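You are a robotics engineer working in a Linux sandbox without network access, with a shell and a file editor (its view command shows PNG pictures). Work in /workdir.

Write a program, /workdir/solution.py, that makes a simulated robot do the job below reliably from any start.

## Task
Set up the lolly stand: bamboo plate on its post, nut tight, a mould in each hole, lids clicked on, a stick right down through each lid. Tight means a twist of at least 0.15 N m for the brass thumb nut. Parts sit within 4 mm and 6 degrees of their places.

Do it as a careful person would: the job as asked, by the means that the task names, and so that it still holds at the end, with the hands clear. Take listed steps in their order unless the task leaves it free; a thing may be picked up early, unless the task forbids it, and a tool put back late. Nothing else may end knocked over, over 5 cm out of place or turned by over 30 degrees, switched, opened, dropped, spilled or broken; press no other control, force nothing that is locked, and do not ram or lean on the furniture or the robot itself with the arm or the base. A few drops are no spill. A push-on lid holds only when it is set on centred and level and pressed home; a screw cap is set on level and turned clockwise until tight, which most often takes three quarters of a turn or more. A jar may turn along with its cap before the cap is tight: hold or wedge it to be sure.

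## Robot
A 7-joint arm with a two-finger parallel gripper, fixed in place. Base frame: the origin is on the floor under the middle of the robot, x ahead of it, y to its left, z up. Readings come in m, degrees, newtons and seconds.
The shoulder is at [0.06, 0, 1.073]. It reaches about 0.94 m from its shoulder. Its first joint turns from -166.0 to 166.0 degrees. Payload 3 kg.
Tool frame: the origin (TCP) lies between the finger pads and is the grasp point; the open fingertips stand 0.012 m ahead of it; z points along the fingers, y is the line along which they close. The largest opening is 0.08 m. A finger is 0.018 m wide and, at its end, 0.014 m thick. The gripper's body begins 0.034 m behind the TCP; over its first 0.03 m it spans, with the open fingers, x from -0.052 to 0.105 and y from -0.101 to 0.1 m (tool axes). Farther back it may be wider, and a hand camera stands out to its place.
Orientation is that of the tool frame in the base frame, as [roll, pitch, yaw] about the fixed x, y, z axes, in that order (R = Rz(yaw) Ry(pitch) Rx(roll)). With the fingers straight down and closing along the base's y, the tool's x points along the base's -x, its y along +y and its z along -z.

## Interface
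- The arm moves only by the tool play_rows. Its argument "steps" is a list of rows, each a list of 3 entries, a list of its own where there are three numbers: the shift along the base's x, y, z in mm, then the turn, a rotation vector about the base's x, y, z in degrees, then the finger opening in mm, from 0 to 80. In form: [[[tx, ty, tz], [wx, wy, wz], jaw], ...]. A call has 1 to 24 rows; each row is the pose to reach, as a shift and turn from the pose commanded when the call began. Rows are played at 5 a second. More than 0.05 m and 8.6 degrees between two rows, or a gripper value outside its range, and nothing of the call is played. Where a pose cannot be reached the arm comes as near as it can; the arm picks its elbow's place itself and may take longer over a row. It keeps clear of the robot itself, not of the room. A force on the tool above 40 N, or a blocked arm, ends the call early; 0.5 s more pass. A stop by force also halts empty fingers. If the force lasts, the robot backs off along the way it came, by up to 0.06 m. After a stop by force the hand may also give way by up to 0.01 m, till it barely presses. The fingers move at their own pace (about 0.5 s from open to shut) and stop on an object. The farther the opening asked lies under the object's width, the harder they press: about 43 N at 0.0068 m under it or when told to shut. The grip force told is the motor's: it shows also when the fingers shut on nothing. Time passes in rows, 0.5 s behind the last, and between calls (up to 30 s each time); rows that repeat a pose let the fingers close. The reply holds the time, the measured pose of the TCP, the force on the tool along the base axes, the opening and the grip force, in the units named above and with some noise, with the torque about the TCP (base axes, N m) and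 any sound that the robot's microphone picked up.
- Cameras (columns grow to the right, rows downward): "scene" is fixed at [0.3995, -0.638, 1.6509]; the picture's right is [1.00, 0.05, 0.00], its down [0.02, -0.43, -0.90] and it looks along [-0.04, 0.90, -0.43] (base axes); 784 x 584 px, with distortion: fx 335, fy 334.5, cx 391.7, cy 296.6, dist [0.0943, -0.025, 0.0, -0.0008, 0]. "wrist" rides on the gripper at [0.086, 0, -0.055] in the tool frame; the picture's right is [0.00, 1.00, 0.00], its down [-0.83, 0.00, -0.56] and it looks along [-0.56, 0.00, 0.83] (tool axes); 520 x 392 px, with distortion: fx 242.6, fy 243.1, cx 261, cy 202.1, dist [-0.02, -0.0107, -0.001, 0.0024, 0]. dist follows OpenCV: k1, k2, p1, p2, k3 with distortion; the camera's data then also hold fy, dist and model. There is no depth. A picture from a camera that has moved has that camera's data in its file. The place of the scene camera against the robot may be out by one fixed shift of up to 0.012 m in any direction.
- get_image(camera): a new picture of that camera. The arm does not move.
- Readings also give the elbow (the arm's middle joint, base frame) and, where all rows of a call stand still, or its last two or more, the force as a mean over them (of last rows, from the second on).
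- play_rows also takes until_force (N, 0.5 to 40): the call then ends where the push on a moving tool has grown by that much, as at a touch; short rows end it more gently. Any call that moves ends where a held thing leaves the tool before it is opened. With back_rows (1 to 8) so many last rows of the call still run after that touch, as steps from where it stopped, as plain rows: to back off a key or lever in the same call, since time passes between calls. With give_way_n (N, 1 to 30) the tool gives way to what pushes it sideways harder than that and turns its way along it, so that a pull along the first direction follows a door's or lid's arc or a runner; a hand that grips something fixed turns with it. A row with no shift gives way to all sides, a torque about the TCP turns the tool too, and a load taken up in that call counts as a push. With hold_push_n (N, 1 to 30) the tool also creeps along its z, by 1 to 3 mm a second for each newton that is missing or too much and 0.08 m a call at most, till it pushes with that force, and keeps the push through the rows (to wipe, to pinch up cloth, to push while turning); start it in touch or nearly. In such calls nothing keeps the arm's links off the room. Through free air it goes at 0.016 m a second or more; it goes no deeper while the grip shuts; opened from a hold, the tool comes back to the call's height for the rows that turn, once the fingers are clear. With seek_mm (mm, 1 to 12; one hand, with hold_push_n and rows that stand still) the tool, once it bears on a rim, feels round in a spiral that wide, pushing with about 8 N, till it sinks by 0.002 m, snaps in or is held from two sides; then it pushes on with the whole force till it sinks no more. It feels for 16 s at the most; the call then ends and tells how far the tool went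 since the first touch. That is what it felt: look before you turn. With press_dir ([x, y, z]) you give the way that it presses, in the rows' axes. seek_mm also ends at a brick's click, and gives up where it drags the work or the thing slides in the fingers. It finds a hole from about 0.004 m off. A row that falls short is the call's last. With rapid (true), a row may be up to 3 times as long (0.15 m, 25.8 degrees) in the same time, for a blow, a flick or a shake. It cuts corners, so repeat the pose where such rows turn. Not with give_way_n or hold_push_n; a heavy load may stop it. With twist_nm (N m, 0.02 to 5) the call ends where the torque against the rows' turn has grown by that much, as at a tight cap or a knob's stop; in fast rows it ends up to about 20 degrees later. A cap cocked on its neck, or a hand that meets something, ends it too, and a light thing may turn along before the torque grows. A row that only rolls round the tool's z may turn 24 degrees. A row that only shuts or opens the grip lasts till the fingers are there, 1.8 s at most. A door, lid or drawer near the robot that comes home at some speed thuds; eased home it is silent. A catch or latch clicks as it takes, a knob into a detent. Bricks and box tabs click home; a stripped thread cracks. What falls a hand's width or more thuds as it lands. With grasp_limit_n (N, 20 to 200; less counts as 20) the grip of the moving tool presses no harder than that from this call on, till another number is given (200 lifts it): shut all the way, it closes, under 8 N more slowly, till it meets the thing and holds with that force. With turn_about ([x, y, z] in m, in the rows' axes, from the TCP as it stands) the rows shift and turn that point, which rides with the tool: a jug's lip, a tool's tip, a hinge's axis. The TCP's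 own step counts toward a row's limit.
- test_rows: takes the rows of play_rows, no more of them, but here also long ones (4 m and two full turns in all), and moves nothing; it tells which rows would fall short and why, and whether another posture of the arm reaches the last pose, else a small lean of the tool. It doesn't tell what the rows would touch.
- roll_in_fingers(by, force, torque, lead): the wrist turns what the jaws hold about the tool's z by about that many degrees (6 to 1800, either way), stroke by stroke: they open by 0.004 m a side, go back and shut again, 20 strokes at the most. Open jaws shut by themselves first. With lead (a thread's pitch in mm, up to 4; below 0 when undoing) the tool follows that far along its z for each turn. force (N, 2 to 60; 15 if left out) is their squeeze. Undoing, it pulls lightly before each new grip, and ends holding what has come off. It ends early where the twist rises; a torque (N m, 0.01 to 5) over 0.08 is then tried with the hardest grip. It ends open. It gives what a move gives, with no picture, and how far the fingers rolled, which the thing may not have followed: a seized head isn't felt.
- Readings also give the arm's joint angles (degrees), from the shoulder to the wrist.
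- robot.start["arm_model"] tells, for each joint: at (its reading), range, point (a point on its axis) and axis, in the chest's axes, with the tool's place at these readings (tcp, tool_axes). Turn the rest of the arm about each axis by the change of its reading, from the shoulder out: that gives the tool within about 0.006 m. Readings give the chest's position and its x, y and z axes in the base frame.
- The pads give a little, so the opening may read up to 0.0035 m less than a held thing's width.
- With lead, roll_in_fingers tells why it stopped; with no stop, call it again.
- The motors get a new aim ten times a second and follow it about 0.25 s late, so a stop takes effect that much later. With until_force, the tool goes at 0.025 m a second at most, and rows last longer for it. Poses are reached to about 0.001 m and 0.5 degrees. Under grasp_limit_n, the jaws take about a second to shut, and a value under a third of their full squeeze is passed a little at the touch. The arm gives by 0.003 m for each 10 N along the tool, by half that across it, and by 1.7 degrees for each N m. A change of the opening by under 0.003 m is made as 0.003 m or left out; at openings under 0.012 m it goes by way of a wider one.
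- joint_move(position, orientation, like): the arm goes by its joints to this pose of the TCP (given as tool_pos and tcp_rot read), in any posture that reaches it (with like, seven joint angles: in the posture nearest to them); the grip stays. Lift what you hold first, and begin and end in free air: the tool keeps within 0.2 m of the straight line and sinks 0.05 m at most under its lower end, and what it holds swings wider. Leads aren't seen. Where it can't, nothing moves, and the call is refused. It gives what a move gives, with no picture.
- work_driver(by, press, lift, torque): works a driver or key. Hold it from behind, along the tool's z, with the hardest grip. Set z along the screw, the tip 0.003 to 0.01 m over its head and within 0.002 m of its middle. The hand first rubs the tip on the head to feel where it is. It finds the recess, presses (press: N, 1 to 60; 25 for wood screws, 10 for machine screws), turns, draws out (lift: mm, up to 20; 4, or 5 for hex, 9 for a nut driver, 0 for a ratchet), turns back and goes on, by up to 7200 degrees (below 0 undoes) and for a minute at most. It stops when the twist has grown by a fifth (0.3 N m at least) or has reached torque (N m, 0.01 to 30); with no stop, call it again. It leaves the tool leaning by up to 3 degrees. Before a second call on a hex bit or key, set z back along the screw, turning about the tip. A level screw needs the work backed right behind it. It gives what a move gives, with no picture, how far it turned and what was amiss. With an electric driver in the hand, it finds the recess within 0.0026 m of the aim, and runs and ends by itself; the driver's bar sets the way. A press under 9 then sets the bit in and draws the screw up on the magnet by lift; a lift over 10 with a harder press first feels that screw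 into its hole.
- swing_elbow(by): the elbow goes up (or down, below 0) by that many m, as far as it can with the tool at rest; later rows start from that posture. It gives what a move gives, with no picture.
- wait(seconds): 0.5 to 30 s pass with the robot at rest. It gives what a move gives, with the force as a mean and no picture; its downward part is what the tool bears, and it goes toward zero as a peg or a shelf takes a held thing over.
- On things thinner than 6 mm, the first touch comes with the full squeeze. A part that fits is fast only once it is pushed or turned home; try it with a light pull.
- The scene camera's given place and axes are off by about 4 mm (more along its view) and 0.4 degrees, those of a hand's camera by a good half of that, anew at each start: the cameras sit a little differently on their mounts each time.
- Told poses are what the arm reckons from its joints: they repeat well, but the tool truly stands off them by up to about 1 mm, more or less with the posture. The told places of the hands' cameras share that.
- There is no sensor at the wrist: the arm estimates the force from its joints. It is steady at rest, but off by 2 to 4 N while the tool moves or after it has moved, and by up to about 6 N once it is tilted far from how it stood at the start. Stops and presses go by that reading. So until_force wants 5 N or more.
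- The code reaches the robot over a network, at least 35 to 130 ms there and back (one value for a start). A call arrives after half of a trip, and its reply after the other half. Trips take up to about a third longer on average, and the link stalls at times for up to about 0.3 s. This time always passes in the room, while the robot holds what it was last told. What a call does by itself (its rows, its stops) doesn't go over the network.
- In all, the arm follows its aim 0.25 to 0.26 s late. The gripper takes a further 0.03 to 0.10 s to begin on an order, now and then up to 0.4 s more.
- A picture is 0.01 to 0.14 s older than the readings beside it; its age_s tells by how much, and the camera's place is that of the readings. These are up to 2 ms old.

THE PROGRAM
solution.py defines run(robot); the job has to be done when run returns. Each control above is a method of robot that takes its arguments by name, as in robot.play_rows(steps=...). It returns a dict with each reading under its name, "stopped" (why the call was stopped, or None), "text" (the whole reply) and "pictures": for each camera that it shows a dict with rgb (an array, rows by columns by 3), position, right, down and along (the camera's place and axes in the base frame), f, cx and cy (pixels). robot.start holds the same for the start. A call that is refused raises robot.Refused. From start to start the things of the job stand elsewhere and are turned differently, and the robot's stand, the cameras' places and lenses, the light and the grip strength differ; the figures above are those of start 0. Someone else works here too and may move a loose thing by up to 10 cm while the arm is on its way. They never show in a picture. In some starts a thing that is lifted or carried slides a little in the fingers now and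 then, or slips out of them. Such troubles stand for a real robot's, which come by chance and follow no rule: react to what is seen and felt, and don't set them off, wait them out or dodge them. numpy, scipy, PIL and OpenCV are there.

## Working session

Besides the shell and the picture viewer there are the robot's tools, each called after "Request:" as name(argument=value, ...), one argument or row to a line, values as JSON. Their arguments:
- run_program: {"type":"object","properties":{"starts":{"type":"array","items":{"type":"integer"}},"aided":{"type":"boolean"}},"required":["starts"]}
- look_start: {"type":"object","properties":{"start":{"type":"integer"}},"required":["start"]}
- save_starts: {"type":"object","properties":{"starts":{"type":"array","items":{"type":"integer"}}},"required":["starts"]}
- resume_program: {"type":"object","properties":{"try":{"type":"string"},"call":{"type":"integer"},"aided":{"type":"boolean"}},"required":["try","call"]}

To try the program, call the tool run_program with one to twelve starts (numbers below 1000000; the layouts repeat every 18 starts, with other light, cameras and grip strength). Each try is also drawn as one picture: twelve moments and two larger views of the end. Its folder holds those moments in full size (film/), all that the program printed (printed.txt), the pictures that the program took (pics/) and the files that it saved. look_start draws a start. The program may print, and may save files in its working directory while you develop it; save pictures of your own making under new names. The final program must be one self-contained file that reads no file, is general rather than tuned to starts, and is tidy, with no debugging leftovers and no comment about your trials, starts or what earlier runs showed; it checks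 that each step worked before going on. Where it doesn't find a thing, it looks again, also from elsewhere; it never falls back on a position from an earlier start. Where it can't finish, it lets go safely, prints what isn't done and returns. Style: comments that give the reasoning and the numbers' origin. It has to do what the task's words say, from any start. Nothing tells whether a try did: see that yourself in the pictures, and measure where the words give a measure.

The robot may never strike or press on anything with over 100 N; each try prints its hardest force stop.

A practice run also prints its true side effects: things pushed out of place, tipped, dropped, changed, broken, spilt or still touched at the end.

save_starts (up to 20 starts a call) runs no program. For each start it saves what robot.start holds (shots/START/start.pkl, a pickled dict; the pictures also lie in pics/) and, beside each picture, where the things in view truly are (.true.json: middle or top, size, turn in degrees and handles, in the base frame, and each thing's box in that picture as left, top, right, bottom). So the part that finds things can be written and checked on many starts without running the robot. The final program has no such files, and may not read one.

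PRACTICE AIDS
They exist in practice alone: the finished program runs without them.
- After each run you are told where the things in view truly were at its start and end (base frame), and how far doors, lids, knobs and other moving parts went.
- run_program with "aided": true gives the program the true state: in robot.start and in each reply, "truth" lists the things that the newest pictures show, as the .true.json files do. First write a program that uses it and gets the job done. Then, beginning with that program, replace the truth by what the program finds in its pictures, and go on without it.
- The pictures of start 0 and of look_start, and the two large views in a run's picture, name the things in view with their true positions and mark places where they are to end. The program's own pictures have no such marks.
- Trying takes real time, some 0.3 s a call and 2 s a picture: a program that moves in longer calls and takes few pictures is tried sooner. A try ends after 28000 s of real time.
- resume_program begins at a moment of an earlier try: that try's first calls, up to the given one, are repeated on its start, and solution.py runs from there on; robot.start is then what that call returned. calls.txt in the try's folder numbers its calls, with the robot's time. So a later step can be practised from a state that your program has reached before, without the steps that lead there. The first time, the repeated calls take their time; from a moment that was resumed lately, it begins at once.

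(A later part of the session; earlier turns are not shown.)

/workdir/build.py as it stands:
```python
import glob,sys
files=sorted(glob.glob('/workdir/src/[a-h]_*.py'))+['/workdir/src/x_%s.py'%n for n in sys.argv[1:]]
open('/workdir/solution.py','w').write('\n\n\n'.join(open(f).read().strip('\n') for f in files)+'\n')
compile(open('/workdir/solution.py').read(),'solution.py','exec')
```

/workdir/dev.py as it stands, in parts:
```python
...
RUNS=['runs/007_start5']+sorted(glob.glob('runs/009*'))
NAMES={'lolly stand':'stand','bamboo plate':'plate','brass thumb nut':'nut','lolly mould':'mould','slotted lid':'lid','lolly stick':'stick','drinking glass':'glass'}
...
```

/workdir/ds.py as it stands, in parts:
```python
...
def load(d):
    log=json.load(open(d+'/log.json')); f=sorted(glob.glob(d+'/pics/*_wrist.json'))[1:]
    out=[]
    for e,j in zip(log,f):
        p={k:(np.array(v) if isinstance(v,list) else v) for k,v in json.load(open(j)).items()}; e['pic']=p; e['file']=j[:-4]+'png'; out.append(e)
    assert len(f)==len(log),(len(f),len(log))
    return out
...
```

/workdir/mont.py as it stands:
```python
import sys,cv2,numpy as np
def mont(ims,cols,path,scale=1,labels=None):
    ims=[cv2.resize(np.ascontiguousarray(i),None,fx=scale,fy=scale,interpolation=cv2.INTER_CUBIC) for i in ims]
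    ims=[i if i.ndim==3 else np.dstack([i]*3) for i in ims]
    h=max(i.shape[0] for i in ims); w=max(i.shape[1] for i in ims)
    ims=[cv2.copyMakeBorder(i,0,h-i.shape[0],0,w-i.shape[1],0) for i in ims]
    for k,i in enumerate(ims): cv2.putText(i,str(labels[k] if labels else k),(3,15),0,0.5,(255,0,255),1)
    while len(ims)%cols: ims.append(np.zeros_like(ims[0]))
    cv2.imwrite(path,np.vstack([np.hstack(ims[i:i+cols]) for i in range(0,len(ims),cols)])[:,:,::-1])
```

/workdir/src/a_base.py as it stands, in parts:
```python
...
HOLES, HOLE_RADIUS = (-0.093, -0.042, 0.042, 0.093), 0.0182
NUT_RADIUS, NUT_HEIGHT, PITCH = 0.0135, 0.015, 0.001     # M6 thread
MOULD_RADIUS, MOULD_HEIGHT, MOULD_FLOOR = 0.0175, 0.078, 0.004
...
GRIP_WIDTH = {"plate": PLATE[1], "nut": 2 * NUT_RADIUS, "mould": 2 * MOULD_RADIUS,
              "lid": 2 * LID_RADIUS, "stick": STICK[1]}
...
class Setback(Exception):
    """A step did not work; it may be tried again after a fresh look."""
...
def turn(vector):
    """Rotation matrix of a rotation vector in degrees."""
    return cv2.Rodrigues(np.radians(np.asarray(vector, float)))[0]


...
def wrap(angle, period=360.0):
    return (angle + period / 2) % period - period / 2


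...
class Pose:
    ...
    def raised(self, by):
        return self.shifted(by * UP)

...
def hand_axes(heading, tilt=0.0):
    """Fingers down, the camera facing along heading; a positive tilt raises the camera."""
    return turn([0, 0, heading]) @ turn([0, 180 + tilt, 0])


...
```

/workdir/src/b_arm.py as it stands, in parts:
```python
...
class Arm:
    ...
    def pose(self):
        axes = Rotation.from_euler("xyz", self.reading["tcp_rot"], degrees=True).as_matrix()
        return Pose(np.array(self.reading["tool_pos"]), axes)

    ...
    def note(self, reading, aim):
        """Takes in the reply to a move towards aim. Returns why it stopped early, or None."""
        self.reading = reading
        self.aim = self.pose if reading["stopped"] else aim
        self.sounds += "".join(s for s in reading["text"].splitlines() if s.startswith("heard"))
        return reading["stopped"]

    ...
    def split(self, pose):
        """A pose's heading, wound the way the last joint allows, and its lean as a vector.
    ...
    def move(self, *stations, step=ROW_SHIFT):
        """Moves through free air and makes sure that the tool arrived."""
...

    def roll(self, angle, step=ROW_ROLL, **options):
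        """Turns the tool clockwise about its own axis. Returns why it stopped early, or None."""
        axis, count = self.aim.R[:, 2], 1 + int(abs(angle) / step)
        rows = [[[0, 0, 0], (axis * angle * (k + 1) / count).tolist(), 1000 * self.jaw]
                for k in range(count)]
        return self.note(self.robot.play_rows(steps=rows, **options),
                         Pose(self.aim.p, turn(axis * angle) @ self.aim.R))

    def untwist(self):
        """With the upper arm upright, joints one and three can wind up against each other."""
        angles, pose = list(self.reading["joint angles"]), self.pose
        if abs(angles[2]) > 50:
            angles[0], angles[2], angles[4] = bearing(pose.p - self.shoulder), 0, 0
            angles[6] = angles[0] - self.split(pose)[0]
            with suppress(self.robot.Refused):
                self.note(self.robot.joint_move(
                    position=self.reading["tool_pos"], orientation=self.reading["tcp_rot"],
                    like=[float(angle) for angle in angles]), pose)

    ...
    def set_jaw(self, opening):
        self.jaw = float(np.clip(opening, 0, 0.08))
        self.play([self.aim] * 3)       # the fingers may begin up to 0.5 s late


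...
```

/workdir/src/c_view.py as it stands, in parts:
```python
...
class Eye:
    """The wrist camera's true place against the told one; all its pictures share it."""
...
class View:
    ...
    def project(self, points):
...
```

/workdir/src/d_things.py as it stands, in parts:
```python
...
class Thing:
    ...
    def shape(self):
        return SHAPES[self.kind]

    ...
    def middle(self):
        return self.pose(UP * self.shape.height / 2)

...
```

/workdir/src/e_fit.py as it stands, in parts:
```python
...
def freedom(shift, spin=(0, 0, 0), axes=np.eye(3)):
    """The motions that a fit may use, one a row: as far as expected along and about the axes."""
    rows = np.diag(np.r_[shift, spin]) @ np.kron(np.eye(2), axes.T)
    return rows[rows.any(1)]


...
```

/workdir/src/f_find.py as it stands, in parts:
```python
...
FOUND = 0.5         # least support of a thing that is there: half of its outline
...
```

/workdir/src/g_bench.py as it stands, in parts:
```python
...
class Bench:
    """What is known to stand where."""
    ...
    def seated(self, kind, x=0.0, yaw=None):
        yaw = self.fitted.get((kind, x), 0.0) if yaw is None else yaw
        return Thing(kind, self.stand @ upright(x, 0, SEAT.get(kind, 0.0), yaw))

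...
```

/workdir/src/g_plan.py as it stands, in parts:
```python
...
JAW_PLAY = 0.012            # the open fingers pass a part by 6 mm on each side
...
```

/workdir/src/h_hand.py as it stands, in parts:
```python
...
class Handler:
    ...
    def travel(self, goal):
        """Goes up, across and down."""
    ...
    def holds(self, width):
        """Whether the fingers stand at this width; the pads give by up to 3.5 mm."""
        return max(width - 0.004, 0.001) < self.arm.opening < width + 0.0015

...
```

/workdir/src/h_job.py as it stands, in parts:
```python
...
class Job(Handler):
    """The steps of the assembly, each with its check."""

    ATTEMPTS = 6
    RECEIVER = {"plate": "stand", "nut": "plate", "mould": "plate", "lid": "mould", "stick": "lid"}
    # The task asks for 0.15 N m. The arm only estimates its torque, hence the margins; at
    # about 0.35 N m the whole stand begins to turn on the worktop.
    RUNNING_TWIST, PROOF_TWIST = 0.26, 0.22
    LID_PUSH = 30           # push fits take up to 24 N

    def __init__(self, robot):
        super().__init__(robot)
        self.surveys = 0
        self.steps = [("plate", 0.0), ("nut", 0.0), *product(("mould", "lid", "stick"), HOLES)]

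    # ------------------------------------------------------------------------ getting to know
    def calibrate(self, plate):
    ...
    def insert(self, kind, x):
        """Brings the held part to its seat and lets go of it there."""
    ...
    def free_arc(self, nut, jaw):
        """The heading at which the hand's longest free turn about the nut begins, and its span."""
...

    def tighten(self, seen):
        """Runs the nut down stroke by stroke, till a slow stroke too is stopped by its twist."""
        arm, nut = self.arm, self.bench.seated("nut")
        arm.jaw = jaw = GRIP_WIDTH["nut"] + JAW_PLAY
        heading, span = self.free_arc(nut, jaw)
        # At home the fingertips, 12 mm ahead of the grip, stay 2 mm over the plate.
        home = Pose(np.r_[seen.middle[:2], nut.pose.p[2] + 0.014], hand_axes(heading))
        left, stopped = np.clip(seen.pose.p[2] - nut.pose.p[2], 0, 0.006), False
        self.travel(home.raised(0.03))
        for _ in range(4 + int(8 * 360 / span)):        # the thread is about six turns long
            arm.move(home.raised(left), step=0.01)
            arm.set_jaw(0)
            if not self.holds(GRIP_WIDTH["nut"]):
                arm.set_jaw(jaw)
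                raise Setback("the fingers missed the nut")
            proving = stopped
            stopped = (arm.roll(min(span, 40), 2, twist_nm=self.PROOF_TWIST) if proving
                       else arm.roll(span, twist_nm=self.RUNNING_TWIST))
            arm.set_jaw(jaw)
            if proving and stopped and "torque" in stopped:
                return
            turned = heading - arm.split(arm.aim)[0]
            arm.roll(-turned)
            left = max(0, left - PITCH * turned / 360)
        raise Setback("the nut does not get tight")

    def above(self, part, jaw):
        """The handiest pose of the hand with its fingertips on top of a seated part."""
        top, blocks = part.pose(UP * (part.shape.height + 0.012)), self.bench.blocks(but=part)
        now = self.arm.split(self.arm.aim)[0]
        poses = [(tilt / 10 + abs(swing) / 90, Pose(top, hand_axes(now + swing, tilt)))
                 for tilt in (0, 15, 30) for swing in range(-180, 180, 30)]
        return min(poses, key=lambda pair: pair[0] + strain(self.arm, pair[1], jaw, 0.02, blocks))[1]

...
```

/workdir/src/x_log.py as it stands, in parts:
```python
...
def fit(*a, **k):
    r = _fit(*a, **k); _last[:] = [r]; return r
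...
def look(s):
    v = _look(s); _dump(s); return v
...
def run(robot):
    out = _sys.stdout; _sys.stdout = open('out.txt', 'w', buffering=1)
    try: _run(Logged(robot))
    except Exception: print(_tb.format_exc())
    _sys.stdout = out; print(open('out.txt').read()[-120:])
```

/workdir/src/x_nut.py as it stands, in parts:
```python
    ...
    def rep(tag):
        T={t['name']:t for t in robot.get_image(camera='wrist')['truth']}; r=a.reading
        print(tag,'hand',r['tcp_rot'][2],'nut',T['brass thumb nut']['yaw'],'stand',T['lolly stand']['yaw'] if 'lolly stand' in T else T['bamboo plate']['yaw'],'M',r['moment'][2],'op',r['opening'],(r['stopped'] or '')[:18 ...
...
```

```bash
cd /workdir && head -8 runs/012_start0/printed.txt; cat > t10.py <<'E'
from dev import *
for d in RUNS:
    L=ds.load(d); o=[]
    for e in L:
        if e['tag'] in('nut over','nut placed'): o.append([(t['name'][:6],t['yaw']) for t in e['truth'] if t['name'] in('lolly stand','bamboo plate')])
    print(d,o)
E
python t10.py; for d in runs/009*; do grep -h "nut grip" $d/out.txt | tail -1;  grep -h stroke $d/out.txt | tail -2 | cut -c1-120; done
```

```text
start hand 63.3 nut 90.0 stand -44.0 M 0.03 op 0.026 
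195 hand -131.4 nut -105.0 stand -44.0 M 0.09 op 0.026 
+4 hand -135.1 nut -108.0 stand -44.0 M 0.44 op 0.026 
+4 hand -139.1 nut -108.0 stand -44.0 M 0.24 op 0.026 
+4 hand -143.1 nut -109.0 stand -44.0 M 0.14 op 0.0259 
+4 hand -147.6 nut -109.0 stand -44.0 M 0.02 op 0.0256 
+4 hand -151.4 nut -109.0 stand -44.0 M 0.1 op 0.0255 
+4 hand -155.1 nut -109.0 stand -44.0 M 0.32 op 0.0253 
runs/007_start5 [[('lolly ', -44.0), ('bamboo', -44.0)], [('lolly ', -44.0), ('bamboo', -44.0)]]
runs/009_start1 [[('lolly ', -45.0), ('bamboo', -45.0)], [('lolly ', -45.0), ('bamboo', -45.0)]]
runs/009_start10 [[('lolly ', -39.0), ('bamboo', -39.0)], [('lolly ', -45.0), ('bamboo', -45.0)]]
runs/009_start15 [[('lolly ', -48.0), ('bamboo', -48.0)], [('lolly ', -48.0), ('bamboo', -48.0)]]
runs/009_start17 [[('lolly ', -88.0), ('bamboo', -88.0)], [('lolly ', -88.0), ('bamboo', -89.0)]]
runs/009_start2 [[('lolly ', -22.0), ('bamboo', -22.0)], [('lolly ', -22.0), ('bamboo', -22.0)]]
runs/009_start3 [[('lolly ', -87.0), ('bamboo', -87.0)], [('lolly ', -91.0), ('bamboo', -91.0)]]
   nut grip [-0.  0.  5.] 0 0.0258 33.3 46.6
   stroke 12 86.8 [0.3239, 0.5587, 0.9676] [179.9, 0.1, 156.0] [-0.3, -1.6, 2.5] None
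   stroke 12 -133.4 [0.3245, 0.5588, 0.9683] [-179.9, 0.0, 23.3] [1.0, 0.4, 0.9] stopped in row 3: the torque grew by th
   nut grip [-0.  0.  6.] 0 0.0264 24.3 65.0
   stroke 12 87.9 [0.4064, 0.6212, 0.969] [-179.9, 0.1, 151.9] [-1.1, -3.4, 2.0] None
   stroke 12 -7.4 [0.4057, 0.6228, 0.9681] [-179.9, 0.1, -106.0] [-0.4, -0.4, -0.1] stopped in row 8: the torque grew by
   nut grip [ 0. -0.  7.] 0 0.0259 23.8 45.0
   stroke 12 72.4 [0.4106, 0.5553, 0.969] [-179.8, 0.0, 164.9] [1.8, -0.8, -1.3] None
   stroke 12 64.2 [0.4105, 0.5552, 0.9685] [180.0, 0.3, 173.5] [-0.3, -2.2, -1.0] stopped in row 12: the torque grew by 
   nut grip [-1.  0.  5.] 0 0.0257 32.2 45.4
   stroke 12 77.8 [0.7249, 0.0826, 0.9678] [179.9, 0.0, 104.9] [0.8, -0.7, 1.2] None
   stroke 12 1.7 [0.725, 0.0824, 0.9678] [-180.0, 0.1, -174.6] [0.8, -1.3, 1.3] stopped in row 10: the torque grew by th
   nut grip [-0.  0.  6.] 0 0.0258 28.9 43.2
   stroke 12 87.6 [0.1526, 0.5267, 0.9687] [180.0, -0.1, 172.8] [-1.6, -2.2, -0.5] None
   stroke 12 63.5 [0.1537, 0.5268, 0.9684] [-180.0, -0.2, -163.3] [0.1, -3.2, 1.0] stopped in row 12: the torque grew by
   nut grip [-1. -0.  6.] 0 0.0261 28.0 47.1
   stroke 12 80.8 [0.679, 0.0248, 0.9686] [179.9, -0.1, 101.2] [-1.1, -1.5, 0.9] None
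   stroke 12 -61.7 [0.6783, 0.0251, 0.9679] [180.0, 0.3, -110.8] [-4.1, -0.1, 1.9] stopped in row 6: the torque grew by 
```

```bash
cd /workdir && python - <<'E'
p='src/b_arm.py'; s=open(p).read()
a=s.index('    def roll('); b=s.index('    def untwist(')
s=s[:a]+'''    def roll(self, angle, step=ROW_ROLL, **options):
        """Turns the tool clockwise about its own axis. Returns why it stopped early, or None."""
        count = int(np.ceil(abs(angle) / step))
        for first in range(0, count, self.MAX_ROWS):
            turns = np.outer(1 + np.arange(min(count - first, self.MAX_ROWS)),
                             self.aim.R[:, 2] * angle / count)
            rows = [[[0, 0, 0], vector.tolist(), 1000 * self.jaw] for vector in turns]
            stopped = self.note(self.robot.play_rows(steps=rows, **options),
                                Pose(self.aim.p, turn(turns[-1]) @ self.aim.R))
            if stopped:
                return stopped
        return None

'''+s[b:]
open(p,'w').write(s)
p='src/h_job.py'; s=open(p).read()
a=s.index('    def tighten('); b=s.index('    def above(')
s=s[:a]+'''    def proves_tight(self):
        """Turns the gripped nut on in small steps. True once it can take no more.

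        The arm's torque reading scatters by as much as the 0.15 N m that is asked for. A nut
        whose knurl pries the hardest grip open, or that drags the stand round, has taken more.
        """
        arm, least = self.arm, self.arm.opening
        plate = self.bench.seated("plate")
        for _ in range(self.PROOF_TURN // 6):
            seen = fit(plate, [self.look()], freedom([0.002, 0.002, 0], [0, 0, 10]), search=14)
            if seen.support < FOUND or abs(wrap(seen.pose.yaw - plate.pose.yaw)) > 2:
                return True
            arm.roll(6)
            least = min(least, arm.opening)
            if arm.opening > least + 0.00035:       # half the height of the knurl
                return True
        return False

    def tighten(self, seen):
        """Runs the nut down stroke by stroke, slowly towards the end, till it is tight."""
        arm, nut = self.arm, self.bench.seated("nut")
        arm.jaw = jaw = GRIP_WIDTH["nut"] + JAW_PLAY
        heading, span = self.free_arc(nut, jaw)
        # At home the fingertips, 12 mm ahead of the grip, stay 2 mm over the plate.
        home = Pose(np.r_[seen.middle[:2], nut.pose.p[2] + 0.014], hand_axes(heading))
        left, stopped = np.clip(seen.pose.p[2] - nut.pose.p[2], 0, THREAD), False
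        self.travel(home.raised(0.03))
        for _ in range(14 + int(THREAD / PITCH * 360 / span)):      # some stops are false alarms
            arm.move(home.raised(left), step=0.01)
            arm.set_jaw(0)
            if not self.holds(GRIP_WIDTH["nut"]):
                arm.set_jaw(jaw)
                raise Setback("the fingers missed the nut")
            nearly = left < 1.5 * PITCH
            if not (stopped and nearly):
                stopped = arm.roll(span, 11 if nearly else arm.ROW_ROLL, twist_nm=self.TWIST)
            elif self.proves_tight():
                arm.set_jaw(jaw)
                return
            else:
                stopped = False
            arm.set_jaw(jaw)
            turned = heading - arm.split(arm.aim)[0]
            arm.roll(-turned)
            left = max(0, left - PITCH * turned / 360)
        raise Setback("the nut does not get tight")

'''+s[b:]
a=s.index('    # The task asks for 0.15'); b=s.index('    LID_PUSH')
s=s[:a]+'''    TWIST = 0.27            # N m: the task's 0.15 and the usual error of the arm's estimate
    PROOF_TURN = 60         # more than one ridge of the knurl and the give of the thread
'''+s[b:]
open(p,'w').write(s)
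p='src/a_base.py'; s=open(p).read()
s=s.replace("NUT_RADIUS, NUT_HEIGHT, PITCH = 0.0135, 0.015, 0.001     # M6 thread","NUT_RADIUS, NUT_HEIGHT = 0.0135, 0.015\nPITCH, THREAD = 0.001, 0.006             # M6, and the length over which the nut runs on it")
open(p,'w').write(s)
E
cat > rep.sh <<'E'
#!/bin/bash
# rep.sh PREFIX : short account of each try
for d in $(ls -d runs/$1_start* | sort -V); do
  echo "== ${d#runs/} $(tail -1 $d/out.txt | cut -c1-80) t=$(grep -o 't=[0-9]*' $d/out.txt | tail -1 | cut -c3-) stops=$(grep -c 'torque grew' $d/rows.txt) proof=$(grep -c 'proves_tight>roll' $d/rows.txt) jm=$(grep -c ' join ' $d/rows.txt)"
  grep -E "^   !|SEEK|PRESS|SLID|Error|Giving|line [0-9]+" $d/out.txt | sed 's/  */ /g' | cut -c1-${2:-130} | head -${3:-12}
done
E
chmod +x rep.sh; sed -i 's/read()\[-120:\]/read()[-60:]/' src/x_log.py; python build.py log
```

```text
(no output)
```

Request:
run_program(
  starts=[1,2,3,5,6,10,15,17],
  aided=true,
)

```text
start 1: the program ran to its end; ended at 573 s after 396 calls; force stops 0; side effects: none; picture: runs/013_start1/film.png
truly, at the start (base frame, m): lolly stand middle [0.324, 0.559, 0.933], turned -45.0 degrees; bamboo plate middle [0.26, 0.429, 0.904], turned -41.0 degrees; lolly mould middle [0.145, 0.576, 0.939], turned -83.0 degrees; lolly stick middle [0.571, 0.355, 0.967], turned 45.0 degrees; lolly mould middle [0.107, 0.682, 0.939], turned -29.0 degrees; lolly stick middle [0.548, 0.379, 0.967], turned 45.0 degrees; lolly mould middle [0.362, 0.707, 0.939], turned -44.0 degrees; lolly stick middle [0.52, 0.406, 0.967], turned 45.0 degrees; lolly mould middle [0.194, 0.68, 0.939], turned -119.0 degrees; lolly stick middle [0.495, 0.432, 0.967], turned 45.0 degrees; brass thumb nut middle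 [0.036, 0.627, 0.907], turned 36.0 degrees; slotted lid middle [0.374, 0.307, 0.911], turned -49.0 degrees; slotted lid middle [0.407, 0.21, 0.911], turned -51.0 degrees; slotted lid middle [0.423, 0.36, 0.911], turned -63.0 degrees; slotted lid middle [0.484, 0.288, 0.911], turned -66.0 degrees; dried date middle [0.501, 0.563, 0.915], turned -50.0 degrees
truly, at the end (base frame, m): lolly stand middle [0.324, 0.559, 0.933], turned -45.0 degrees; bamboo plate middle [0.324, 0.558, 0.95], turned -45.0 degrees; lolly mould middle [0.353, 0.529, 0.949], turned -130.0 degrees; lolly stick middle [0.294, 0.587, 0.976], turned 46.0 degrees; lolly mould middle [0.294, 0.587, 0.949], turned -33.0 degrees; lolly stick middle [0.257, 0.624, 0.976], turned 46.0 degrees; lolly mould middle [0.258, 0.624, 0.949], turned -78.0 degrees; lolly stick middle [0.354, 0.529, 0.976], turned 45.0 degrees; lolly mould middle [0.39, 0.494, 0.949], turned -134.0 degrees; lolly stick middle [0.39, 0.494, 0.976], turned 46.0 degrees; brass thumb nut middle [0.324, 0.559, 0.961], turned 17.0 degrees; slotted lid middle [0.294, 0.587, 0.991], turned 46.0 degrees; slotted lid middle [0.258, 0.624, 0.991], turned -134.0 degrees; slotted lid middle [0.353, 0.529, 0.991], turned -135.0 degrees; slotted lid middle [0.39, 0.494, 0.991], turned -133.0 degrees; drinking glass middle [0.449, 0.675, 0.955], turned -45.0 degrees
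NE ('stick', 0.093) t=571 cpu=39
The lolly stand is set up.

start 2: the program ran to its end; ended at 618 s after 444 calls; force stops 1, the hardest at 40 N; side effects: none; picture: runs/013_start2/film.png
truly, at the start (base frame, m): lolly stand middle [0.153, 0.527, 0.933], turned -22.0 degrees; bamboo plate middle [0.182, 0.345, 0.904], turned 0.0 degrees; lolly mould middle [-0.039, 0.453, 0.939], turned -1.0 degrees; lolly stick middle [0.452, 0.555, 0.967], turned 90.0 degrees; lolly mould middle [-0.079, 0.377, 0.939], turned 21.0 degrees; lolly stick middle [0.42, 0.555, 0.967], turned 90.0 degrees; lolly mould middle [0.001, 0.719, 0.939], turned -13.0 degrees; lolly stick middle [0.38, 0.555, 0.967], turned 90.0 degrees; lolly mould middle [-0.034, 0.517, 0.939], turned 75.0 degrees; lolly stick middle [0.344, 0.555, 0.967], turned 90.0 degrees; brass thumb nut middle [0.122, 0.41, 0.907], turned -4.0 degrees; slotted lid middle [0.362, 0.363, 0.911], turned 8.0 degrees; slotted lid middle [0.446, 0.401, 0.911], turned -19.0 degrees; slotted lid middle [0.347, 0.459, 0.911], turned 0.0 degrees; slotted lid middle [0.407, 0.469, 0.911], turned 9.0 degrees; dried date middle [0.256, 0.652, 0.915], turned -5.0 degrees
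truly, at the end (base frame, m): lolly stand middle [0.153, 0.526, 0.933], turned -22.0 degrees; bamboo plate middle [0.153, 0.527, 0.95], turned 158.0 degrees; lolly mould middle [0.112, 0.542, 0.949], turned -25.0 degrees; lolly stick middle [0.066, 0.561, 0.976], turned 67.0 degrees; lolly mould middle [0.24, 0.492, 0.949], turned 19.0 degrees; lolly stick middle [0.113, 0.541, 0.976], turned 75.0 degrees; lolly mould middle [0.191, 0.512, 0.949], turned -56.0 degrees; lolly stick middle [0.191, 0.512, 0.976], turned 66.0 degrees; lolly mould middle [0.066, 0.561, 0.949], turned 75.0 degrees; lolly stick middle [0.24, 0.491, 0.976], turned 77.0 degrees; brass thumb nut middle [0.153, 0.526, 0.961], turned -29.0 degrees; slotted lid middle [0.24, 0.492, 0.991], turned 77.0 degrees; slotted lid middle [0.191, 0.512, 0.991], turned 66.0 degrees; slotted lid middle [0.066, 0.561, 0.991], turned 68.0 degrees; slotted lid middle [0.112, 0.542, 0.991], turned 75.0 degrees; drinking glass middle [0.14, 0.695, 0.955], turned 0.0 degrees
NE ('stick', 0.093) t=617 cpu=63
The lolly stand is set up.

start 3: the program ran to its end; ended at 635 s after 393 calls; force stops 0; side effects: none; picture: runs/013_start3/film.png
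truly, at the start (base frame, m): lolly stand middle [0.679, 0.025, 0.933], turned -87.0 degrees; bamboo plate middle [0.591, -0.014, 0.904], turned -90.0 degrees; lolly mould middle [0.569, 0.149, 0.939], turned -27.0 degrees; lolly stick middle [0.755, -0.303, 0.967], turned 0.0 degrees; lolly mould middle [0.634, 0.219, 0.939], turned 111.0 degrees; lolly stick middle [0.755, -0.27, 0.967], turned 0.0 degrees; lolly mould middle [0.791, 0.058, 0.939], turned -21.0 degrees; lolly stick middle [0.755, -0.231, 0.967], turned 0.0 degrees; lolly mould middle [0.706, 0.238, 0.939], turned -93.0 degrees; lolly stick middle [0.755, -0.195, 0.967], turned 0.0 degrees; brass thumb nut middle [0.556, 0.243, 0.907], turned -146.0 degrees; slotted lid middle [0.548, -0.198, 0.911], turned -119.0 degrees; slotted lid middle [0.571, -0.296, 0.911], turned -101.0 degrees; slotted lid middle [0.637, -0.204, 0.911], turned -55.0 degrees; slotted lid middle [0.702, -0.291, 0.911], turned -90.0 degrees
truly, at the end (base frame, m): 
done: mould, lid, lid, lid, lid, stick, stick, stick, stick

start 5: the program ran to its end; ended at 768 s after 498 calls; force stops 0; side effects: lolly stick1 is still touched; picture: runs/013_start5/film.png
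truly, at the start (base frame, m): lolly stand middle [0.472, 0.647, 0.933], turned -44.0 degrees; bamboo plate middle [0.413, 0.517, 0.904], turned -66.0 degrees; lolly mould middle [0.295, 0.693, 0.939], turned -105.0 degrees; lolly stick middle [0.712, 0.426, 0.967], turned 45.0 degrees; lolly mould middle [0.189, 0.81, 0.939], turned 103.0 degrees; lolly stick middle [0.689, 0.449, 0.967], turned 45.0 degrees; lolly mould middle [0.247, 0.742, 0.939], turned 150.0 degrees; lolly stick middle [0.661, 0.477, 0.967], turned 45.0 degrees; lolly mould middle [0.395, 0.81, 0.939], turned -102.0 degrees; lolly stick middle [0.636, 0.502, 0.967], turned 45.0 degrees; brass thumb nut middle [0.229, 0.629, 0.907], turned -102.0 degrees; slotted lid middle [0.515, 0.366, 0.911], turned -43.0 degrees; slotted lid middle [0.579, 0.278, 0.911], turned -41.0 degrees; slotted lid middle [0.577, 0.43, 0.911], turned -36.0 degrees; slotted lid middle [0.63, 0.328, 0.911], turned -61.0 degrees
truly, at the end (base frame, m): lolly stand middle [0.472, 0.647, 0.933], turned -44.0 degrees; bamboo plate middle [0.472, 0.647, 0.95], turned -44.0 degrees; lolly mould middle [0.539, 0.582, 0.949], turned -109.0 degrees; lolly stick middle [0.719, 0.429, 0.966], turned 45.0 degrees; lolly mould middle [0.405, 0.712, 0.949], turned 118.0 degrees; lolly stick middle [0.585, 0.282, 0.982], turned 40.0 degrees; lolly mould middle [0.501, 0.618, 0.949], turned 128.0 degrees; lolly stick middle [0.5, 0.619, 0.976], turned 41.0 degrees; lolly mould middle [0.441, 0.676, 0.949], turned -178.0 degrees; lolly stick middle [0.539, 0.582, 0.976], turned 47.0 degrees; brass thumb nut middle [0.472, 0.647, 0.961], turned -128.0 degrees; slotted lid middle [0.501, 0.618, 0.991], turned 41.0 degrees; slotted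 lid middle [0.441, 0.676, 0.991], turned -134.0 degrees; slotted lid middle [0.539, 0.582, 0.991], turned 47.0 degrees; slotted lid middle [0.405, 0.712, 0.991], turned -135.0 degrees; teaspoon middle [0.746, 0.506, 0.907], turned -37.0 degrees
the arm fell short of its aim
Not done: stick, stick, stick

start 6: the program ran to its end; ended at 573 s after 396 calls; force stops 0; side effects: none; picture: runs/013_start6/film.png
truly, at the start (base frame, m): lolly stand middle [0.364, 0.598, 0.933], turned -45.0 degrees; bamboo plate middle [0.309, 0.471, 0.904], turned -48.0 degrees; lolly mould middle [0.256, 0.781, 0.939], turned -39.0 degrees; lolly stick middle [0.642, 0.426, 0.967], turned 45.0 degrees; lolly mould middle [0.189, 0.68, 0.939], turned 31.0 degrees; lolly stick middle [0.618, 0.449, 0.967], turned 45.0 degrees; lolly mould middle [0.439, 0.662, 0.939], turned 137.0 degrees; lolly stick middle [0.591, 0.477, 0.967], turned 45.0 degrees; lolly mould middle [0.184, 0.804, 0.939], turned 33.0 degrees; lolly stick middle [0.565, 0.502, 0.967], turned 45.0 degrees; brass thumb nut middle [0.182, 0.614, 0.907], turned -48.0 degrees; slotted lid middle [0.45, 0.373, 0.911], turned -62.0 degrees; slotted lid middle [0.626, 0.359, 0.911], turned -46.0 degrees; slotted lid middle [0.497, 0.475, 0.911], turned -34.0 degrees; slotted lid middle [0.553, 0.388, 0.911], turned -22.0 degrees
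truly, at the end (base frame, m): lolly stand middle [0.364, 0.598, 0.933], turned -45.0 degrees; bamboo plate middle [0.364, 0.598, 0.95], turned -44.0 degrees; lolly mould middle [0.334, 0.627, 0.949], turned -41.0 degrees; lolly stick middle [0.297, 0.663, 0.976], turned 44.0 degrees; lolly mould middle [0.431, 0.532, 0.949], turned 23.0 degrees; lolly stick middle [0.334, 0.628, 0.976], turned 47.0 degrees; lolly mould middle [0.394, 0.568, 0.949], turned 78.0 degrees; lolly stick middle [0.395, 0.568, 0.976], turned 47.0 degrees; lolly mould middle [0.297, 0.663, 0.949], turned 38.0 degrees; lolly stick middle [0.431, 0.533, 0.977], turned 44.0 degrees; brass thumb nut middle [0.364, 0.598, 0.961], turned -67.0 degrees; slotted lid middle [0.431, 0.532, 0.991], turned -136.0 degrees; slotted lid middle [0.334, 0.627, 0.991], turned 47.0 degrees; slotted lid middle [0.297, 0.663, 0.991], turned 44.0 degrees; slotted lid middle [0.394, 0.568, 0.991], turned 46.0 degrees; drinking glass middle [0.52, 0.746, 0.955], turned -45.0 degrees
NE ('stick', 0.093) t=572 cpu=39
The lolly stand is set up.

start 10: the program ran to its end; ended at 646 s after 437 calls; force stops 0; side effects: none; picture: runs/013_start10/film.png
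truly, at the start (base frame, m): lolly stand middle [0.406, 0.622, 0.933], turned -39.0 degrees; bamboo plate middle [0.31, 0.476, 0.904], turned -41.0 degrees; lolly mould middle [0.214, 0.638, 0.939], turned -118.0 degrees; lolly stick middle [0.642, 0.426, 0.967], turned 45.0 degrees; lolly mould middle [0.218, 0.818, 0.939], turned 10.0 degrees; lolly stick middle [0.618, 0.449, 0.967], turned 45.0 degrees; lolly mould middle [0.243, 0.752, 0.939], turned 15.0 degrees; lolly stick middle [0.591, 0.477, 0.967], turned 45.0 degrees; lolly mould middle [0.11, 0.859, 0.939], turned -69.0 degrees; lolly stick middle [0.565, 0.502, 0.967], turned 45.0 degrees; brass thumb nut middle [0.13, 0.656, 0.907], turned -171.0 degrees; slotted lid middle [0.427, 0.366, 0.911], turned -43.0 degrees; slotted lid middle [0.469, 0.279, 0.911], turned -45.0 degrees; slotted lid middle [0.421, 0.477, 0.911], turned -50.0 degrees; slotted lid middle [0.532, 0.386, 0.911], turned -64.0 degrees
truly, at the end (base frame, m): lolly stand middle [0.406, 0.622, 0.933], turned -39.0 degrees; bamboo plate middle [0.405, 0.622, 0.95], turned -39.0 degrees; lolly mould middle [0.477, 0.563, 0.949], turned -131.0 degrees; lolly stick middle [0.333, 0.68, 0.977], turned 50.0 degrees; lolly mould middle [0.373, 0.648, 0.949], turned -65.0 degrees; lolly stick middle [0.373, 0.649, 0.976], turned 50.0 degrees; lolly mould middle [0.439, 0.595, 0.949], turned -45.0 degrees; lolly stick middle [0.439, 0.595, 0.976], turned 46.0 degrees; lolly mould middle [0.333, 0.679, 0.949], turned -139.0 degrees; lolly stick middle [0.477, 0.563, 0.977], turned 51.0 degrees; brass thumb nut middle [0.406, 0.622, 0.961], turned 168.0 degrees; slotted lid middle [0.373, 0.648, 0.991], turned 52.0 degrees; slotted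 lid middle [0.477, 0.563, 0.991], turned -129.0 degrees; slotted lid middle [0.333, 0.679, 0.991], turned -129.0 degrees; slotted lid middle [0.439, 0.595, 0.991], turned -134.0 degrees; drinking glass middle [0.52, 0.746, 0.955], turned -45.0 degrees
NE ('stick', 0.093) t=644 cpu=70
The lolly stand is set up.

start 15: the program ran to its end; ended at 738 s after 515 calls; force stops 0; side effects: none; picture: runs/013_start15/film.png
truly, at the start (base frame, m): lolly stand middle [0.41, 0.555, 0.933], turned -48.0 degrees; bamboo plate middle [0.325, 0.43, 0.904], turned -36.0 degrees; lolly mould middle [0.177, 0.61, 0.939], turned 46.0 degrees; lolly stick middle [0.642, 0.355, 0.967], turned 45.0 degrees; lolly mould middle [0.183, 0.694, 0.939], turned 34.0 degrees; lolly stick middle [0.618, 0.379, 0.967], turned 45.0 degrees; lolly mould middle [0.32, 0.748, 0.939], turned 140.0 degrees; lolly stick middle [0.591, 0.406, 0.967], turned 45.0 degrees; lolly mould middle [0.109, 0.717, 0.939], turned -171.0 degrees; lolly stick middle [0.565, 0.432, 0.967], turned 45.0 degrees; brass thumb nut middle [0.215, 0.573, 0.907], turned 173.0 degrees; slotted lid middle [0.42, 0.26, 0.911], turned -50.0 degrees; slotted lid middle [0.502, 0.229, 0.911], turned -18.0 degrees; slotted lid middle [0.513, 0.4, 0.911], turned -63.0 degrees; slotted lid middle [0.58, 0.32, 0.911], turned -61.0 degrees
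truly, at the end (base frame, m): lolly stand middle [0.411, 0.554, 0.933], turned -48.0 degrees; bamboo plate middle [0.411, 0.555, 0.95], turned -48.0 degrees; lolly mould middle [0.473, 0.486, 0.949], turned 52.0 degrees; lolly stick middle [0.642, 0.355, 0.967], turned 45.0 degrees; lolly mould middle [0.349, 0.623, 0.949], turned 140.0 degrees; lolly stick middle [0.618, 0.379, 0.967], turned 45.0 degrees; lolly mould middle [0.383, 0.585, 0.949], turned 170.0 degrees; lolly stick middle [0.591, 0.406, 0.967], turned 45.0 degrees; lolly mould middle [0.44, 0.524, 0.949], turned -167.0 degrees; lolly stick middle [0.565, 0.432, 0.967], turned 45.0 degrees; brass thumb nut middle [0.411, 0.554, 0.961], turned 145.0 degrees; slotted lid middle [0.376, 0.497, 0.911], turned 78.0 degrees; slotted lid middle [0.473, 0.486, 0.991], turned 44.0 degrees; slotted lid middle [0.383, 0.585, 0.991], turned -137.0 degrees; slotted lid middle [0.44, 0.524, 0.991], turned -138.0 degrees; drinking glass middle [0.52, 0.675, 0.955], turned -45.0 degrees
uld not be fitted
Not done: lid, stick, stick, stick, stick

start 17: the program ran to its end; ended at 627 s after 431 calls; force stops 0; side effects: none; picture: runs/013_start17/film.png
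truly, at the start (base frame, m): lolly stand middle [0.725, 0.082, 0.933], turned -88.0 degrees; bamboo plate middle [0.631, 0.066, 0.904], turned -87.0 degrees; lolly mould middle [0.634, 0.248, 0.939], turned -98.0 degrees; lolly stick middle [0.805, -0.203, 0.967], turned 0.0 degrees; lolly mould middle [0.739, 0.317, 0.939], turned 74.0 degrees; lolly stick middle [0.805, -0.17, 0.967], turned 0.0 degrees; lolly mould middle [0.863, 0.092, 0.939], turned -64.0 degrees; lolly stick middle [0.805, -0.131, 0.967], turned 0.0 degrees; lolly mould middle [0.836, 0.275, 0.939], turned -119.0 degrees; lolly stick middle [0.805, -0.095, 0.967], turned 0.0 degrees; brass thumb nut middle [0.625, 0.302, 0.907], turned -74.0 degrees; slotted lid middle [0.614, -0.108, 0.911], turned -94.0 degrees; slotted lid middle [0.642, -0.211, 0.911], turned -93.0 degrees; slotted lid middle [0.698, -0.104, 0.911], turned -119.0 degrees; slotted lid middle [0.74, -0.226, 0.911], turned -84.0 degrees
truly, at the end (base frame, m): lolly stand middle [0.724, 0.082, 0.933], turned -88.0 degrees; bamboo plate middle [0.724, 0.082, 0.95], turned -86.0 degrees; lolly mould middle [0.73, -0.01, 0.949], turned -124.0 degrees; lolly stick middle [0.72, 0.124, 0.977], turned 4.0 degrees; lolly mould middle [0.728, 0.039, 0.949], turned 31.0 degrees; lolly stick middle [0.716, 0.175, 0.976], turned 3.0 degrees; lolly mould middle [0.721, 0.124, 0.949], turned -105.0 degrees; lolly stick middle [0.727, 0.04, 0.976], turned 5.0 degrees; lolly mould middle [0.717, 0.174, 0.949], turned -75.0 degrees; lolly stick middle [0.729, -0.011, 0.977], turned 5.0 degrees; brass thumb nut middle [0.724, 0.082, 0.961], turned -93.0 degrees; slotted lid middle [0.728, 0.039, 0.991], turned -176.0 degrees; slotted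 lid middle [0.721, 0.124, 0.991], turned -174.0 degrees; slotted lid middle [0.717, 0.174, 0.991], turned 3.0 degrees; slotted lid middle [0.73, -0.01, 0.991], turned 4.0 degrees; drinking glass middle [0.945, 0.11, 0.955], turned -90.0 degrees
NE ('stick', 0.093) t=625 cpu=68
The lolly stand is set up.
```

```bash
cd /workdir && ./rep.sh 013
```

```text
== 013_start1 The lolly stand is set up. t=571 stops=1 proof=5 jm=0
62/25 follow_load SLID ERR [ 0.9 -0.1 -0.2] yaw 0.0 tilt 0
== 013_start2 The lolly stand is set up. t=617 stops=1 proof=5 jm=0
 ! the stick is not where it should be (last fit stick 0.00)
 ! the stick is not where it should be (last fit stick 0.00)
 ! no stick can be gripped (last fit stick 0.81)
 ! the stick is not where it should be (last fit stick 0.01)
415/140 feel_in SEEK [1.7 1. 5.4]
== 013_start3 Not done: mould, lid, lid, lid, lid, stick, stick, stick, stick t=400 stops=1 proof=5 jm=2
 ! a move ended early (stopped in row 6: the held thing left the tool; the commanded pose is now the measured one) (last fit mould
 ! the mould is not where it should be (last fit mould 0.25)
 ! a move ended early (stopped in row 4: the held thing left the tool; the commanded pose is now the measured one) (last fit mould
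 ! the mould is not where it should be (last fit mould 0.16)
 ! the mould is not where it should be (last fit mould 0.49)
 ! the mould is not where it should be (last fit mould 0.24)
 ! no mould can be gripped (last fit mould 0.24)
 ! the mould is not where it should be (last fit mould 0.22)
 ! the mould is not where it should be (last fit mould 0.49)
 ! the mould is not where it should be (last fit mould 0.19)
 ! the mould is not where it should be (last fit mould 0.40)
 ! the mould is not where it should be (last fit mould 0.23)
== 013_start5 Not done: stick, stick, stick t=494 stops=2 proof=2 jm=1
66/26 feel_in SEEK [0.9 0.5 5.8]
271/85 follow_load SLID ERR [-2.2 1.4 -1.7] yaw -0.2 tilt 0
 ! the stick is not where it should be (last fit stick 0.49)
 ! the stick is not where it should be (last fit stick 0.46)
 ! the stick is not where it should be (last fit stick 0.40)
 ! the stick is not where it should be (last fit stick 0.45)
 ! a move ended early (stopped in row 2: the held thing left the tool; the commanded pose is now the measured one) (last fit stick
 ! the stick is not where it should be (last fit stick 0.48)
 ! the stick is not where it should be (last fit stick 0.45)
 ! a move ended early (stopped in row 2: the held thing left the tool; the commanded pose is now the measured one) (last fit stick
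 ! the stick is not where it should be (last fit stick 0.47)
 ! the arm fell short of its aim (last fit lid 0.87)
== 013_start6 The lolly stand is set up. t=572 stops=1 proof=4 jm=0
41/17 follow_load SLID ERR [ 0. -0.1 0.4] yaw 0.2 tilt 0
66/26 feel_in SEEK [-0.2 -0.1 5.9]
319/102 follow_load SLID ERR [-0.6 -0.7 1.1] yaw 0.0 tilt 1
363/116 follow_load SLID ERR [ 0.5 0.4 -1.9] yaw 0.4 tilt 1
== 013_start10 The lolly stand is set up. t=644 stops=1 proof=4 jm=0
213/67 follow_load SLID ERR [-0.6 1.5 -0.7] yaw 0.0 tilt 0
215/68 follow_load SLID ERR [-0.4 1.1 0.8] yaw 0.0 tilt 0
236/76 follow_load SLID ERR [ 0.1 -0.3 -1. ] yaw 2.9 tilt 0
261/85 follow_load SLID ERR [ 0.6 -0.4 -1.2] yaw 1.1 tilt 0
 ! a move ended early (stopped in row 8: the held thing left the tool; the commanded pose is now the measured one) (last fit lid 0
 ! the lid is not where it should be (last fit lid 0.16)
== 013_start15 Not done: lid, stick, stick, stick, stick t=584 stops=2 proof=12 jm=3
45/18 feel_in SEEK [-0.2 -1.3 0.4]
63/25 follow_load SLID ERR [-1.7 1. 3.1] yaw 0.0 tilt 0
67/26 feel_in SEEK [-0.8 -0. 8.7]
 ! a move ended early (stopped in row 8: the held thing left the tool; the commanded pose is now the measured one) (last fit mould
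 ! the mould is not where it should be (last fit mould 0.11)
 ! the mould is not where it should be (last fit mould 0.20)
 ! the mould is not where it should be (last fit mould 0.13)
 ! a move ended early (stopped in row 9: the held thing left the tool; the commanded pose is now the measured one) (last fit lid 0
 ! the lid is not where it should be (last fit lid 0.14)
396/137 follow_load SLID ERR [-1.9 -0.1 0.7] yaw -0.6 tilt 0
 ! no loose lid is to be seen (last fit lid 0.93)
 ! the lid is not where it should be (last fit lid 0.19)
== 013_start17 The lolly stand is set up. t=625 stops=2 proof=3 jm=0
51/21 feel_in SEEK [-0.9 -0.4 0.1]
69/28 follow_load SLID ERR [ 0.8 -2.1 2.5] yaw 0.0 tilt 0
73/29 feel_in SEEK [ 1.2 -1.9 8.8]
191/58 follow_load SLID ERR [-0.3 0.2 1.7] yaw 0.0 tilt 0
212/66 follow_load SLID ERR [ 1.7 1.1 -3.9] yaw 0.0 tilt 0
214/67 follow_load SLID ERR [ 1.4 1.8 -6.2] yaw 0.0 tilt 0
218/68 feel_in SEEK [ 1.2 0.7 -6.3]
239/76 follow_load SLID ERR [ 1.2 -1.5 -1.1] yaw 0.5 tilt 2
308/100 follow_load SLID ERR [ 0.7 0.8 -1.2] yaw 0.2 tilt 0
310/101 follow_load SLID ERR [ 0.2 -0.3 -0.6] yaw 0.2 tilt 0
 ! no loose stick is to be seen (last fit lid 0.95)
 ! the stick is not where it should be (last fit stick 0.08)
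```

```bash
cd /workdir && cat >> dev.py <<'E'
import pickle
class Run:
    def __init__(s,d):
        d=d if d.startswith('runs') else 'runs/'+d.replace('_','_start'); s.d=d; s.L=ds.load(d); s.S={}
        with open(d+'/states.pkl','rb') as f:
            while True:
                try: x=pickle.load(f); s.S[x['pic']]=x
                except EOFError: break
    def thing(s,t): return t and Thing(t[0],Pose(t[1],t[2]),t[3])
    def view(s,i):
        x=s.S[i]; eye=Eye(); eye.mount=Pose(*s.S[max(s.S)]['mount']); v=view(s.L[i],eye); v.held=s.thing(x['held']); return v
    def bench(s,i):
        x=s.S[i]; b=Bench(); b.centre=x['centre']; b.stand=x['stand'] and Pose(*x['stand']); b.fitted=dict(x['fitted']); b.loose=[s.thing(t) for t in x['loose']]; b.vacated=list(x['vacated']); return b
    def truth(s,i,kind): return [(t['centre'],t['yaw'],t['tilt']) for t in s.L[i]['truth'] if NAMES.get(t['name'])==kind]
def draw(v,things):
    im=np.clip(v.rgb*190,0,255).astype(np.uint8)
    for t in things:
        for c in t.shape.contours[:1]: cv2.polylines(im,[cv2.convexHull(np.int32(np.clip(v.project(t.pose(c.points)),-2000,2000)))],True,(255,0,0) if t.fallen else (0,0,255))
    return im
E
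cat > show.py <<'E'
from dev import *
ims=[];lab=[]
for a in sys.argv[1:]:
    if '_' in a: R=Run(a); name=a; continue
    i=int(a); v=R.view(i); b=R.bench(i)
    ims.append(draw(v,[t for t in b.loose if t.kind!='glass']+([replace(v.held,pose=v.hand@v.held.pose)] if v.held else []))); lab.append(name+' '+a+' '+R.L[i]['tag'][-22:])
mont(ims,min(len(ims),3 if len(ims)<=6 else 4),'v/m.png',.8 if len(ims)>6 else 1,lab)
E
cat > lg.sh <<'E'
#!/bin/bash
# lg.sh RUN FROMPIC TOPIC
awk -v a=$2 -v b=$3 '{split($1,x,"/"); if(x[2]!="")p=x[2]+0; if(p>=a&&p<=b&&$1!="Setback")print}' runs/${1/_/_start}/out.txt | sed 's/  */ /g; s/\[ /[/g; s/ \]/]/g; s/ gla 0\...//g; s/; the commanded pose is now the measured one//; s/is not where it should be/NOT THERE/' | grep -vE "${4:-^$}" | cut -c1-150
E
chmod +x lg.sh; ./lg.sh 013_3 58 140 'sighted|follow' | head -40; python - <<'E'
import sys,os; sys.path.insert(0,'/workdir')
from dev import *
R=Run('013_3'); last=None
for i in range(40,len(R.L)):
    T=[t for t in R.truth(i,'mould') if t[2]>5]
    if T and T!=last: print(i,T); last=T
E
```

```text
187/58 measured mould 0.74 moved [0.3 0.7 0.] -0.1 lean 0.0 ERR [0.6 0.4 0.] yaw 0.0 tilt 0
 ! a move ended early (stopped in row 4: the held thing left the tool) (last fit mould 0.53)
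209/67 survey rac 0.83 lid 0.96 lid 0.94 lid 0.93 lid 0.93 mou 0.82 mou 0.78 mouF 0.68 sti 0.85 sti 0.69 sti 0.67 sti 0.66
 ! the mould NOT THERE (last fit mould 0.16)
213/69 choose mould [707. 238. 939.] head -61 lean [0. 0. 0.] at [0. 0. 69.]
217/71 measured mould 0.85 moved [-0.3 0.4 0.] -1.6 lean 0.0 ERR [0.7 0.4 0.] yaw 0.0 tilt 0
225/74 measured plate 0.93 moved [0. 0.5 0.] -0.2 lean 0.0 ERR [-0.2 0.6 0.] yaw -0.2 tilt 0
228/75 lower mould 0.2 [-0.3, -1.1, 2.0]
234/77 measured mould 0.89 moved [-0. 0.8 -0.2] 0.5 lean 0.5 ERR [-0.2 0.4 -0.2] yaw 0.0 tilt 0
234/77 secure DONE ('mould', -0.042) t=375 cpu=48
234/77 choose mould [796.4 56.8 939.] head -71 lean [0. 0. 0.] at [0. 0. 69.]
238/79 measured mould 0.80 moved [0.2 1. 0.] 0.3 lean 0.0 ERR [-0.4 0.8 0.] yaw 0.0 tilt 0
246/82 measured plate 0.94 moved [-0.2 -0.3 0.] -0.0 lean 0.0 ERR [-0.4 0.3 0.] yaw -0.3 tilt 0
249/83 lower mould -0.0 [-0.9, -1.6, 1.7]
255/85 measured mould 0.89 moved [-0.7 0.6 0.1] 1.1 lean 0.3 ERR [-0.1 0.9 0.1] yaw 0.0 tilt 0
255/85 secure DONE ('mould', 0.042) t=400 cpu=49
255/85 choose None
255/85 choose mould [620. 173.3 917.5] head 72 lean [-0. 50. 0.] at [0. 0. 69.]
 ! the mould NOT THERE (last fit mould 0.49)
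277/95 survey rac 0.83 lid 0.95 lid 0.94 lid 0.94 lid 0.94 mouF 0.79 sti 0.86 sti 0.79 sti 0.79 sti 0.78
 ! the mould NOT THERE (last fit mould 0.24)
281/97 choose None
281/97 choose None
 ! no mould can be gripped (last fit mould 0.24)
298/105 survey rac 0.82 lid 0.96 lid 0.95 lid 0.94 lid 0.94 mouF 0.76 sti 0.85 sti 0.84 sti 0.80 sti 0.78
 ! the mould NOT THERE (last fit mould 0.22)
302/107 choose None
302/107 choose mould [619.4 173.3 917.5] head 72 lean [0. 50. 0.] at [0. 0. 69.]
 ! the mould NOT THERE (last fit mould 0.49)
323/117 survey rac 0.84 lid 0.96 lid 0.94 lid 0.94 lid 0.91 mouF 0.66 sti 0.84 sti 0.66 sti 0.65 sti 0.62
 ! the mould NOT THERE (last fit mould 0.19)
327/119 choose None
327/119 choose mould [612.1 171.2 917.5] head 70 lean [0. 50. 0.] at [0. 0. 69.]
331/121 measured mould 0.51 moved [-1.9 1.4 0.] -0.2 lean 90.0 ERR [-9.8 -2.4 0.5] yaw 0.0 tilt 90
337/122 lower mould -2.2 [0.3, 1.0, -0.8]
339/122 choose mould [556.3 243.8 939.] head 60 lean [0. 0. 0.] at [0. 0. 69.]
 ! the mould NOT THERE (last fit mould 0.40)
361/132 survey rac 0.83 lid 0.96 lid 0.94 lid 0.94 lid 0.93 mouF 0.60 sti 0.84 sti 0.81 sti 0.80 sti 0.80
 ! the mould NOT THERE (last fit mould 0.23)
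365/134 choose None
47 [([0.62, 0.175, 0.917], 165.0, 90)]
122 [([0.612, 0.175, 0.917], 162.0, 90)]
```

```bash
cd /workdir && ./lg.sh 013_3 30 57 'sighted|follow|survey' | tail -7; python show.py 013_3 86 87 120 121 122 123 124 127; grep -E "^(33[3-9]|34[0-3]) " runs/013_start3/rows.txt | cut -c1-200;  python - <<'E'
import sys,os; sys.path.insert(0,'/workdir')
from dev import *
R=Run('013_3')
for i in (123,124,127,134): print(i,[t for t in R.truth(i,'mould') if t[0][2]<.945])
E
```

```text
153/43 measured mould 0.89 moved [0.8 0. 0.1] -0.3 lean 0.2 ERR [0.4 1. 0.1] yaw 0.0 tilt 0
153/43 secure DONE ('mould', -0.093) t=260 cpu=24
153/43 choose mould [634.3 219.5 939.] head 160 lean [0. 0. 0.] at [0. 0. 69.]
157/45 measured mould 0.86 moved [-0.5 0.4 0.] 2.1 lean 0.0 ERR [-0.2 0.9 0.] yaw 0.0 tilt 0
 ! a move ended early (stopped in row 6: the held thing left the tool) (last fit mould 0.85)
 ! the mould NOT THERE (last fit mould 0.25)
183/56 choose mould [791.4 57.6 939.] head -72 lean [0. 0. 0.] at [0. 0. 69.]
333 play fetch>pick>feel {'until_force': 8} 11 533.3 [0.6209, 0.2009, 0.9176] [180.0, -49.9, -110.1] [-1.4, -2.8, 1.9] 0.02 0.0476 [-0.6, 53.0, 45.7, 77.9, -55.5, 112.5, -19.7]  []
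334 play fetch>pick>set_jaw {} 3 535.4 [0.6209, 0.2011, 0.9179] [-180.0, -50.0, -110.1] [-1.3, -3.0, 2.5] -0.06 0.0328 [-0.5, 53.0, 45.7, 77.9, -55.5, 112.6, -19.7]  []
335 PIC 122 fetch>pick
336 play fetch>put_down>travel>move {} 22 540.6 [0.5559, 0.2436, 0.989] [180.0, 40.0, -119.8] [0.3, 1.5, -0.2] -0.11 0.0324 [-65.8, 30.0, 85.5, 144.8, -13.5, 3.7, -35.8]  []
337 play fetch>put_down>lower>feel {'until_force': 6.0} 7 542.8 [0.5567, 0.2438, 0.9668] [180.0, 40.0, -119.8] [0.3, 1.0, -0.8] -0.03 0.0324 [-60.2, 30.5, 79.2, 145.0, -13.8, 0.7, -36.8] stopped in ro
338 play fetch>put_down>release>set_jaw {} 3 544.1 [0.5567, 0.2437, 0.9668] [180.0, 40.0, -119.8] [0.2, 1.0, 0.1] -0.04 0.0476 [-60.2, 30.5, 79.2, 145.0, -13.8, 0.7, -36.8]  []
339 play fetch>put_down>release>move {} 4 545.5 [0.5565, 0.2441, 0.9972] [180.0, 40.0, -119.8] [1.1, -0.7, -1.2] -0.07 0.0476 [-67.6, 30.0, 87.6, 144.5, -13.7, 4.9, -35.2]  []
340 play fetch>pick>two_looks>travel>move {} 12 548.8 [0.4961, 0.2784, 1.0337] [-179.7, 0.1, -120.1] [-1.4, -0.1, 0.1] -0.09 0.0476 [-79.9, 7.2, 113.7, 127.7, -8.3, 55.3, -21.2]  []
341 PIC 123 fetch>pick>two_looks
342 play fetch>pick>two_looks>travel>move {} 5 550.5 [0.5562, 0.2436, 1.029] [-179.9, 0.0, -119.9] [-1.6, -1.3, 1.5] -0.15 0.0476 [-85.1, -9.8, 109.3, 120.6, 11.0, 56.6, -41.8]  []
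343 PIC 124 fetch>pick>two_looks
123 []
124 []
127 []
134 []
```

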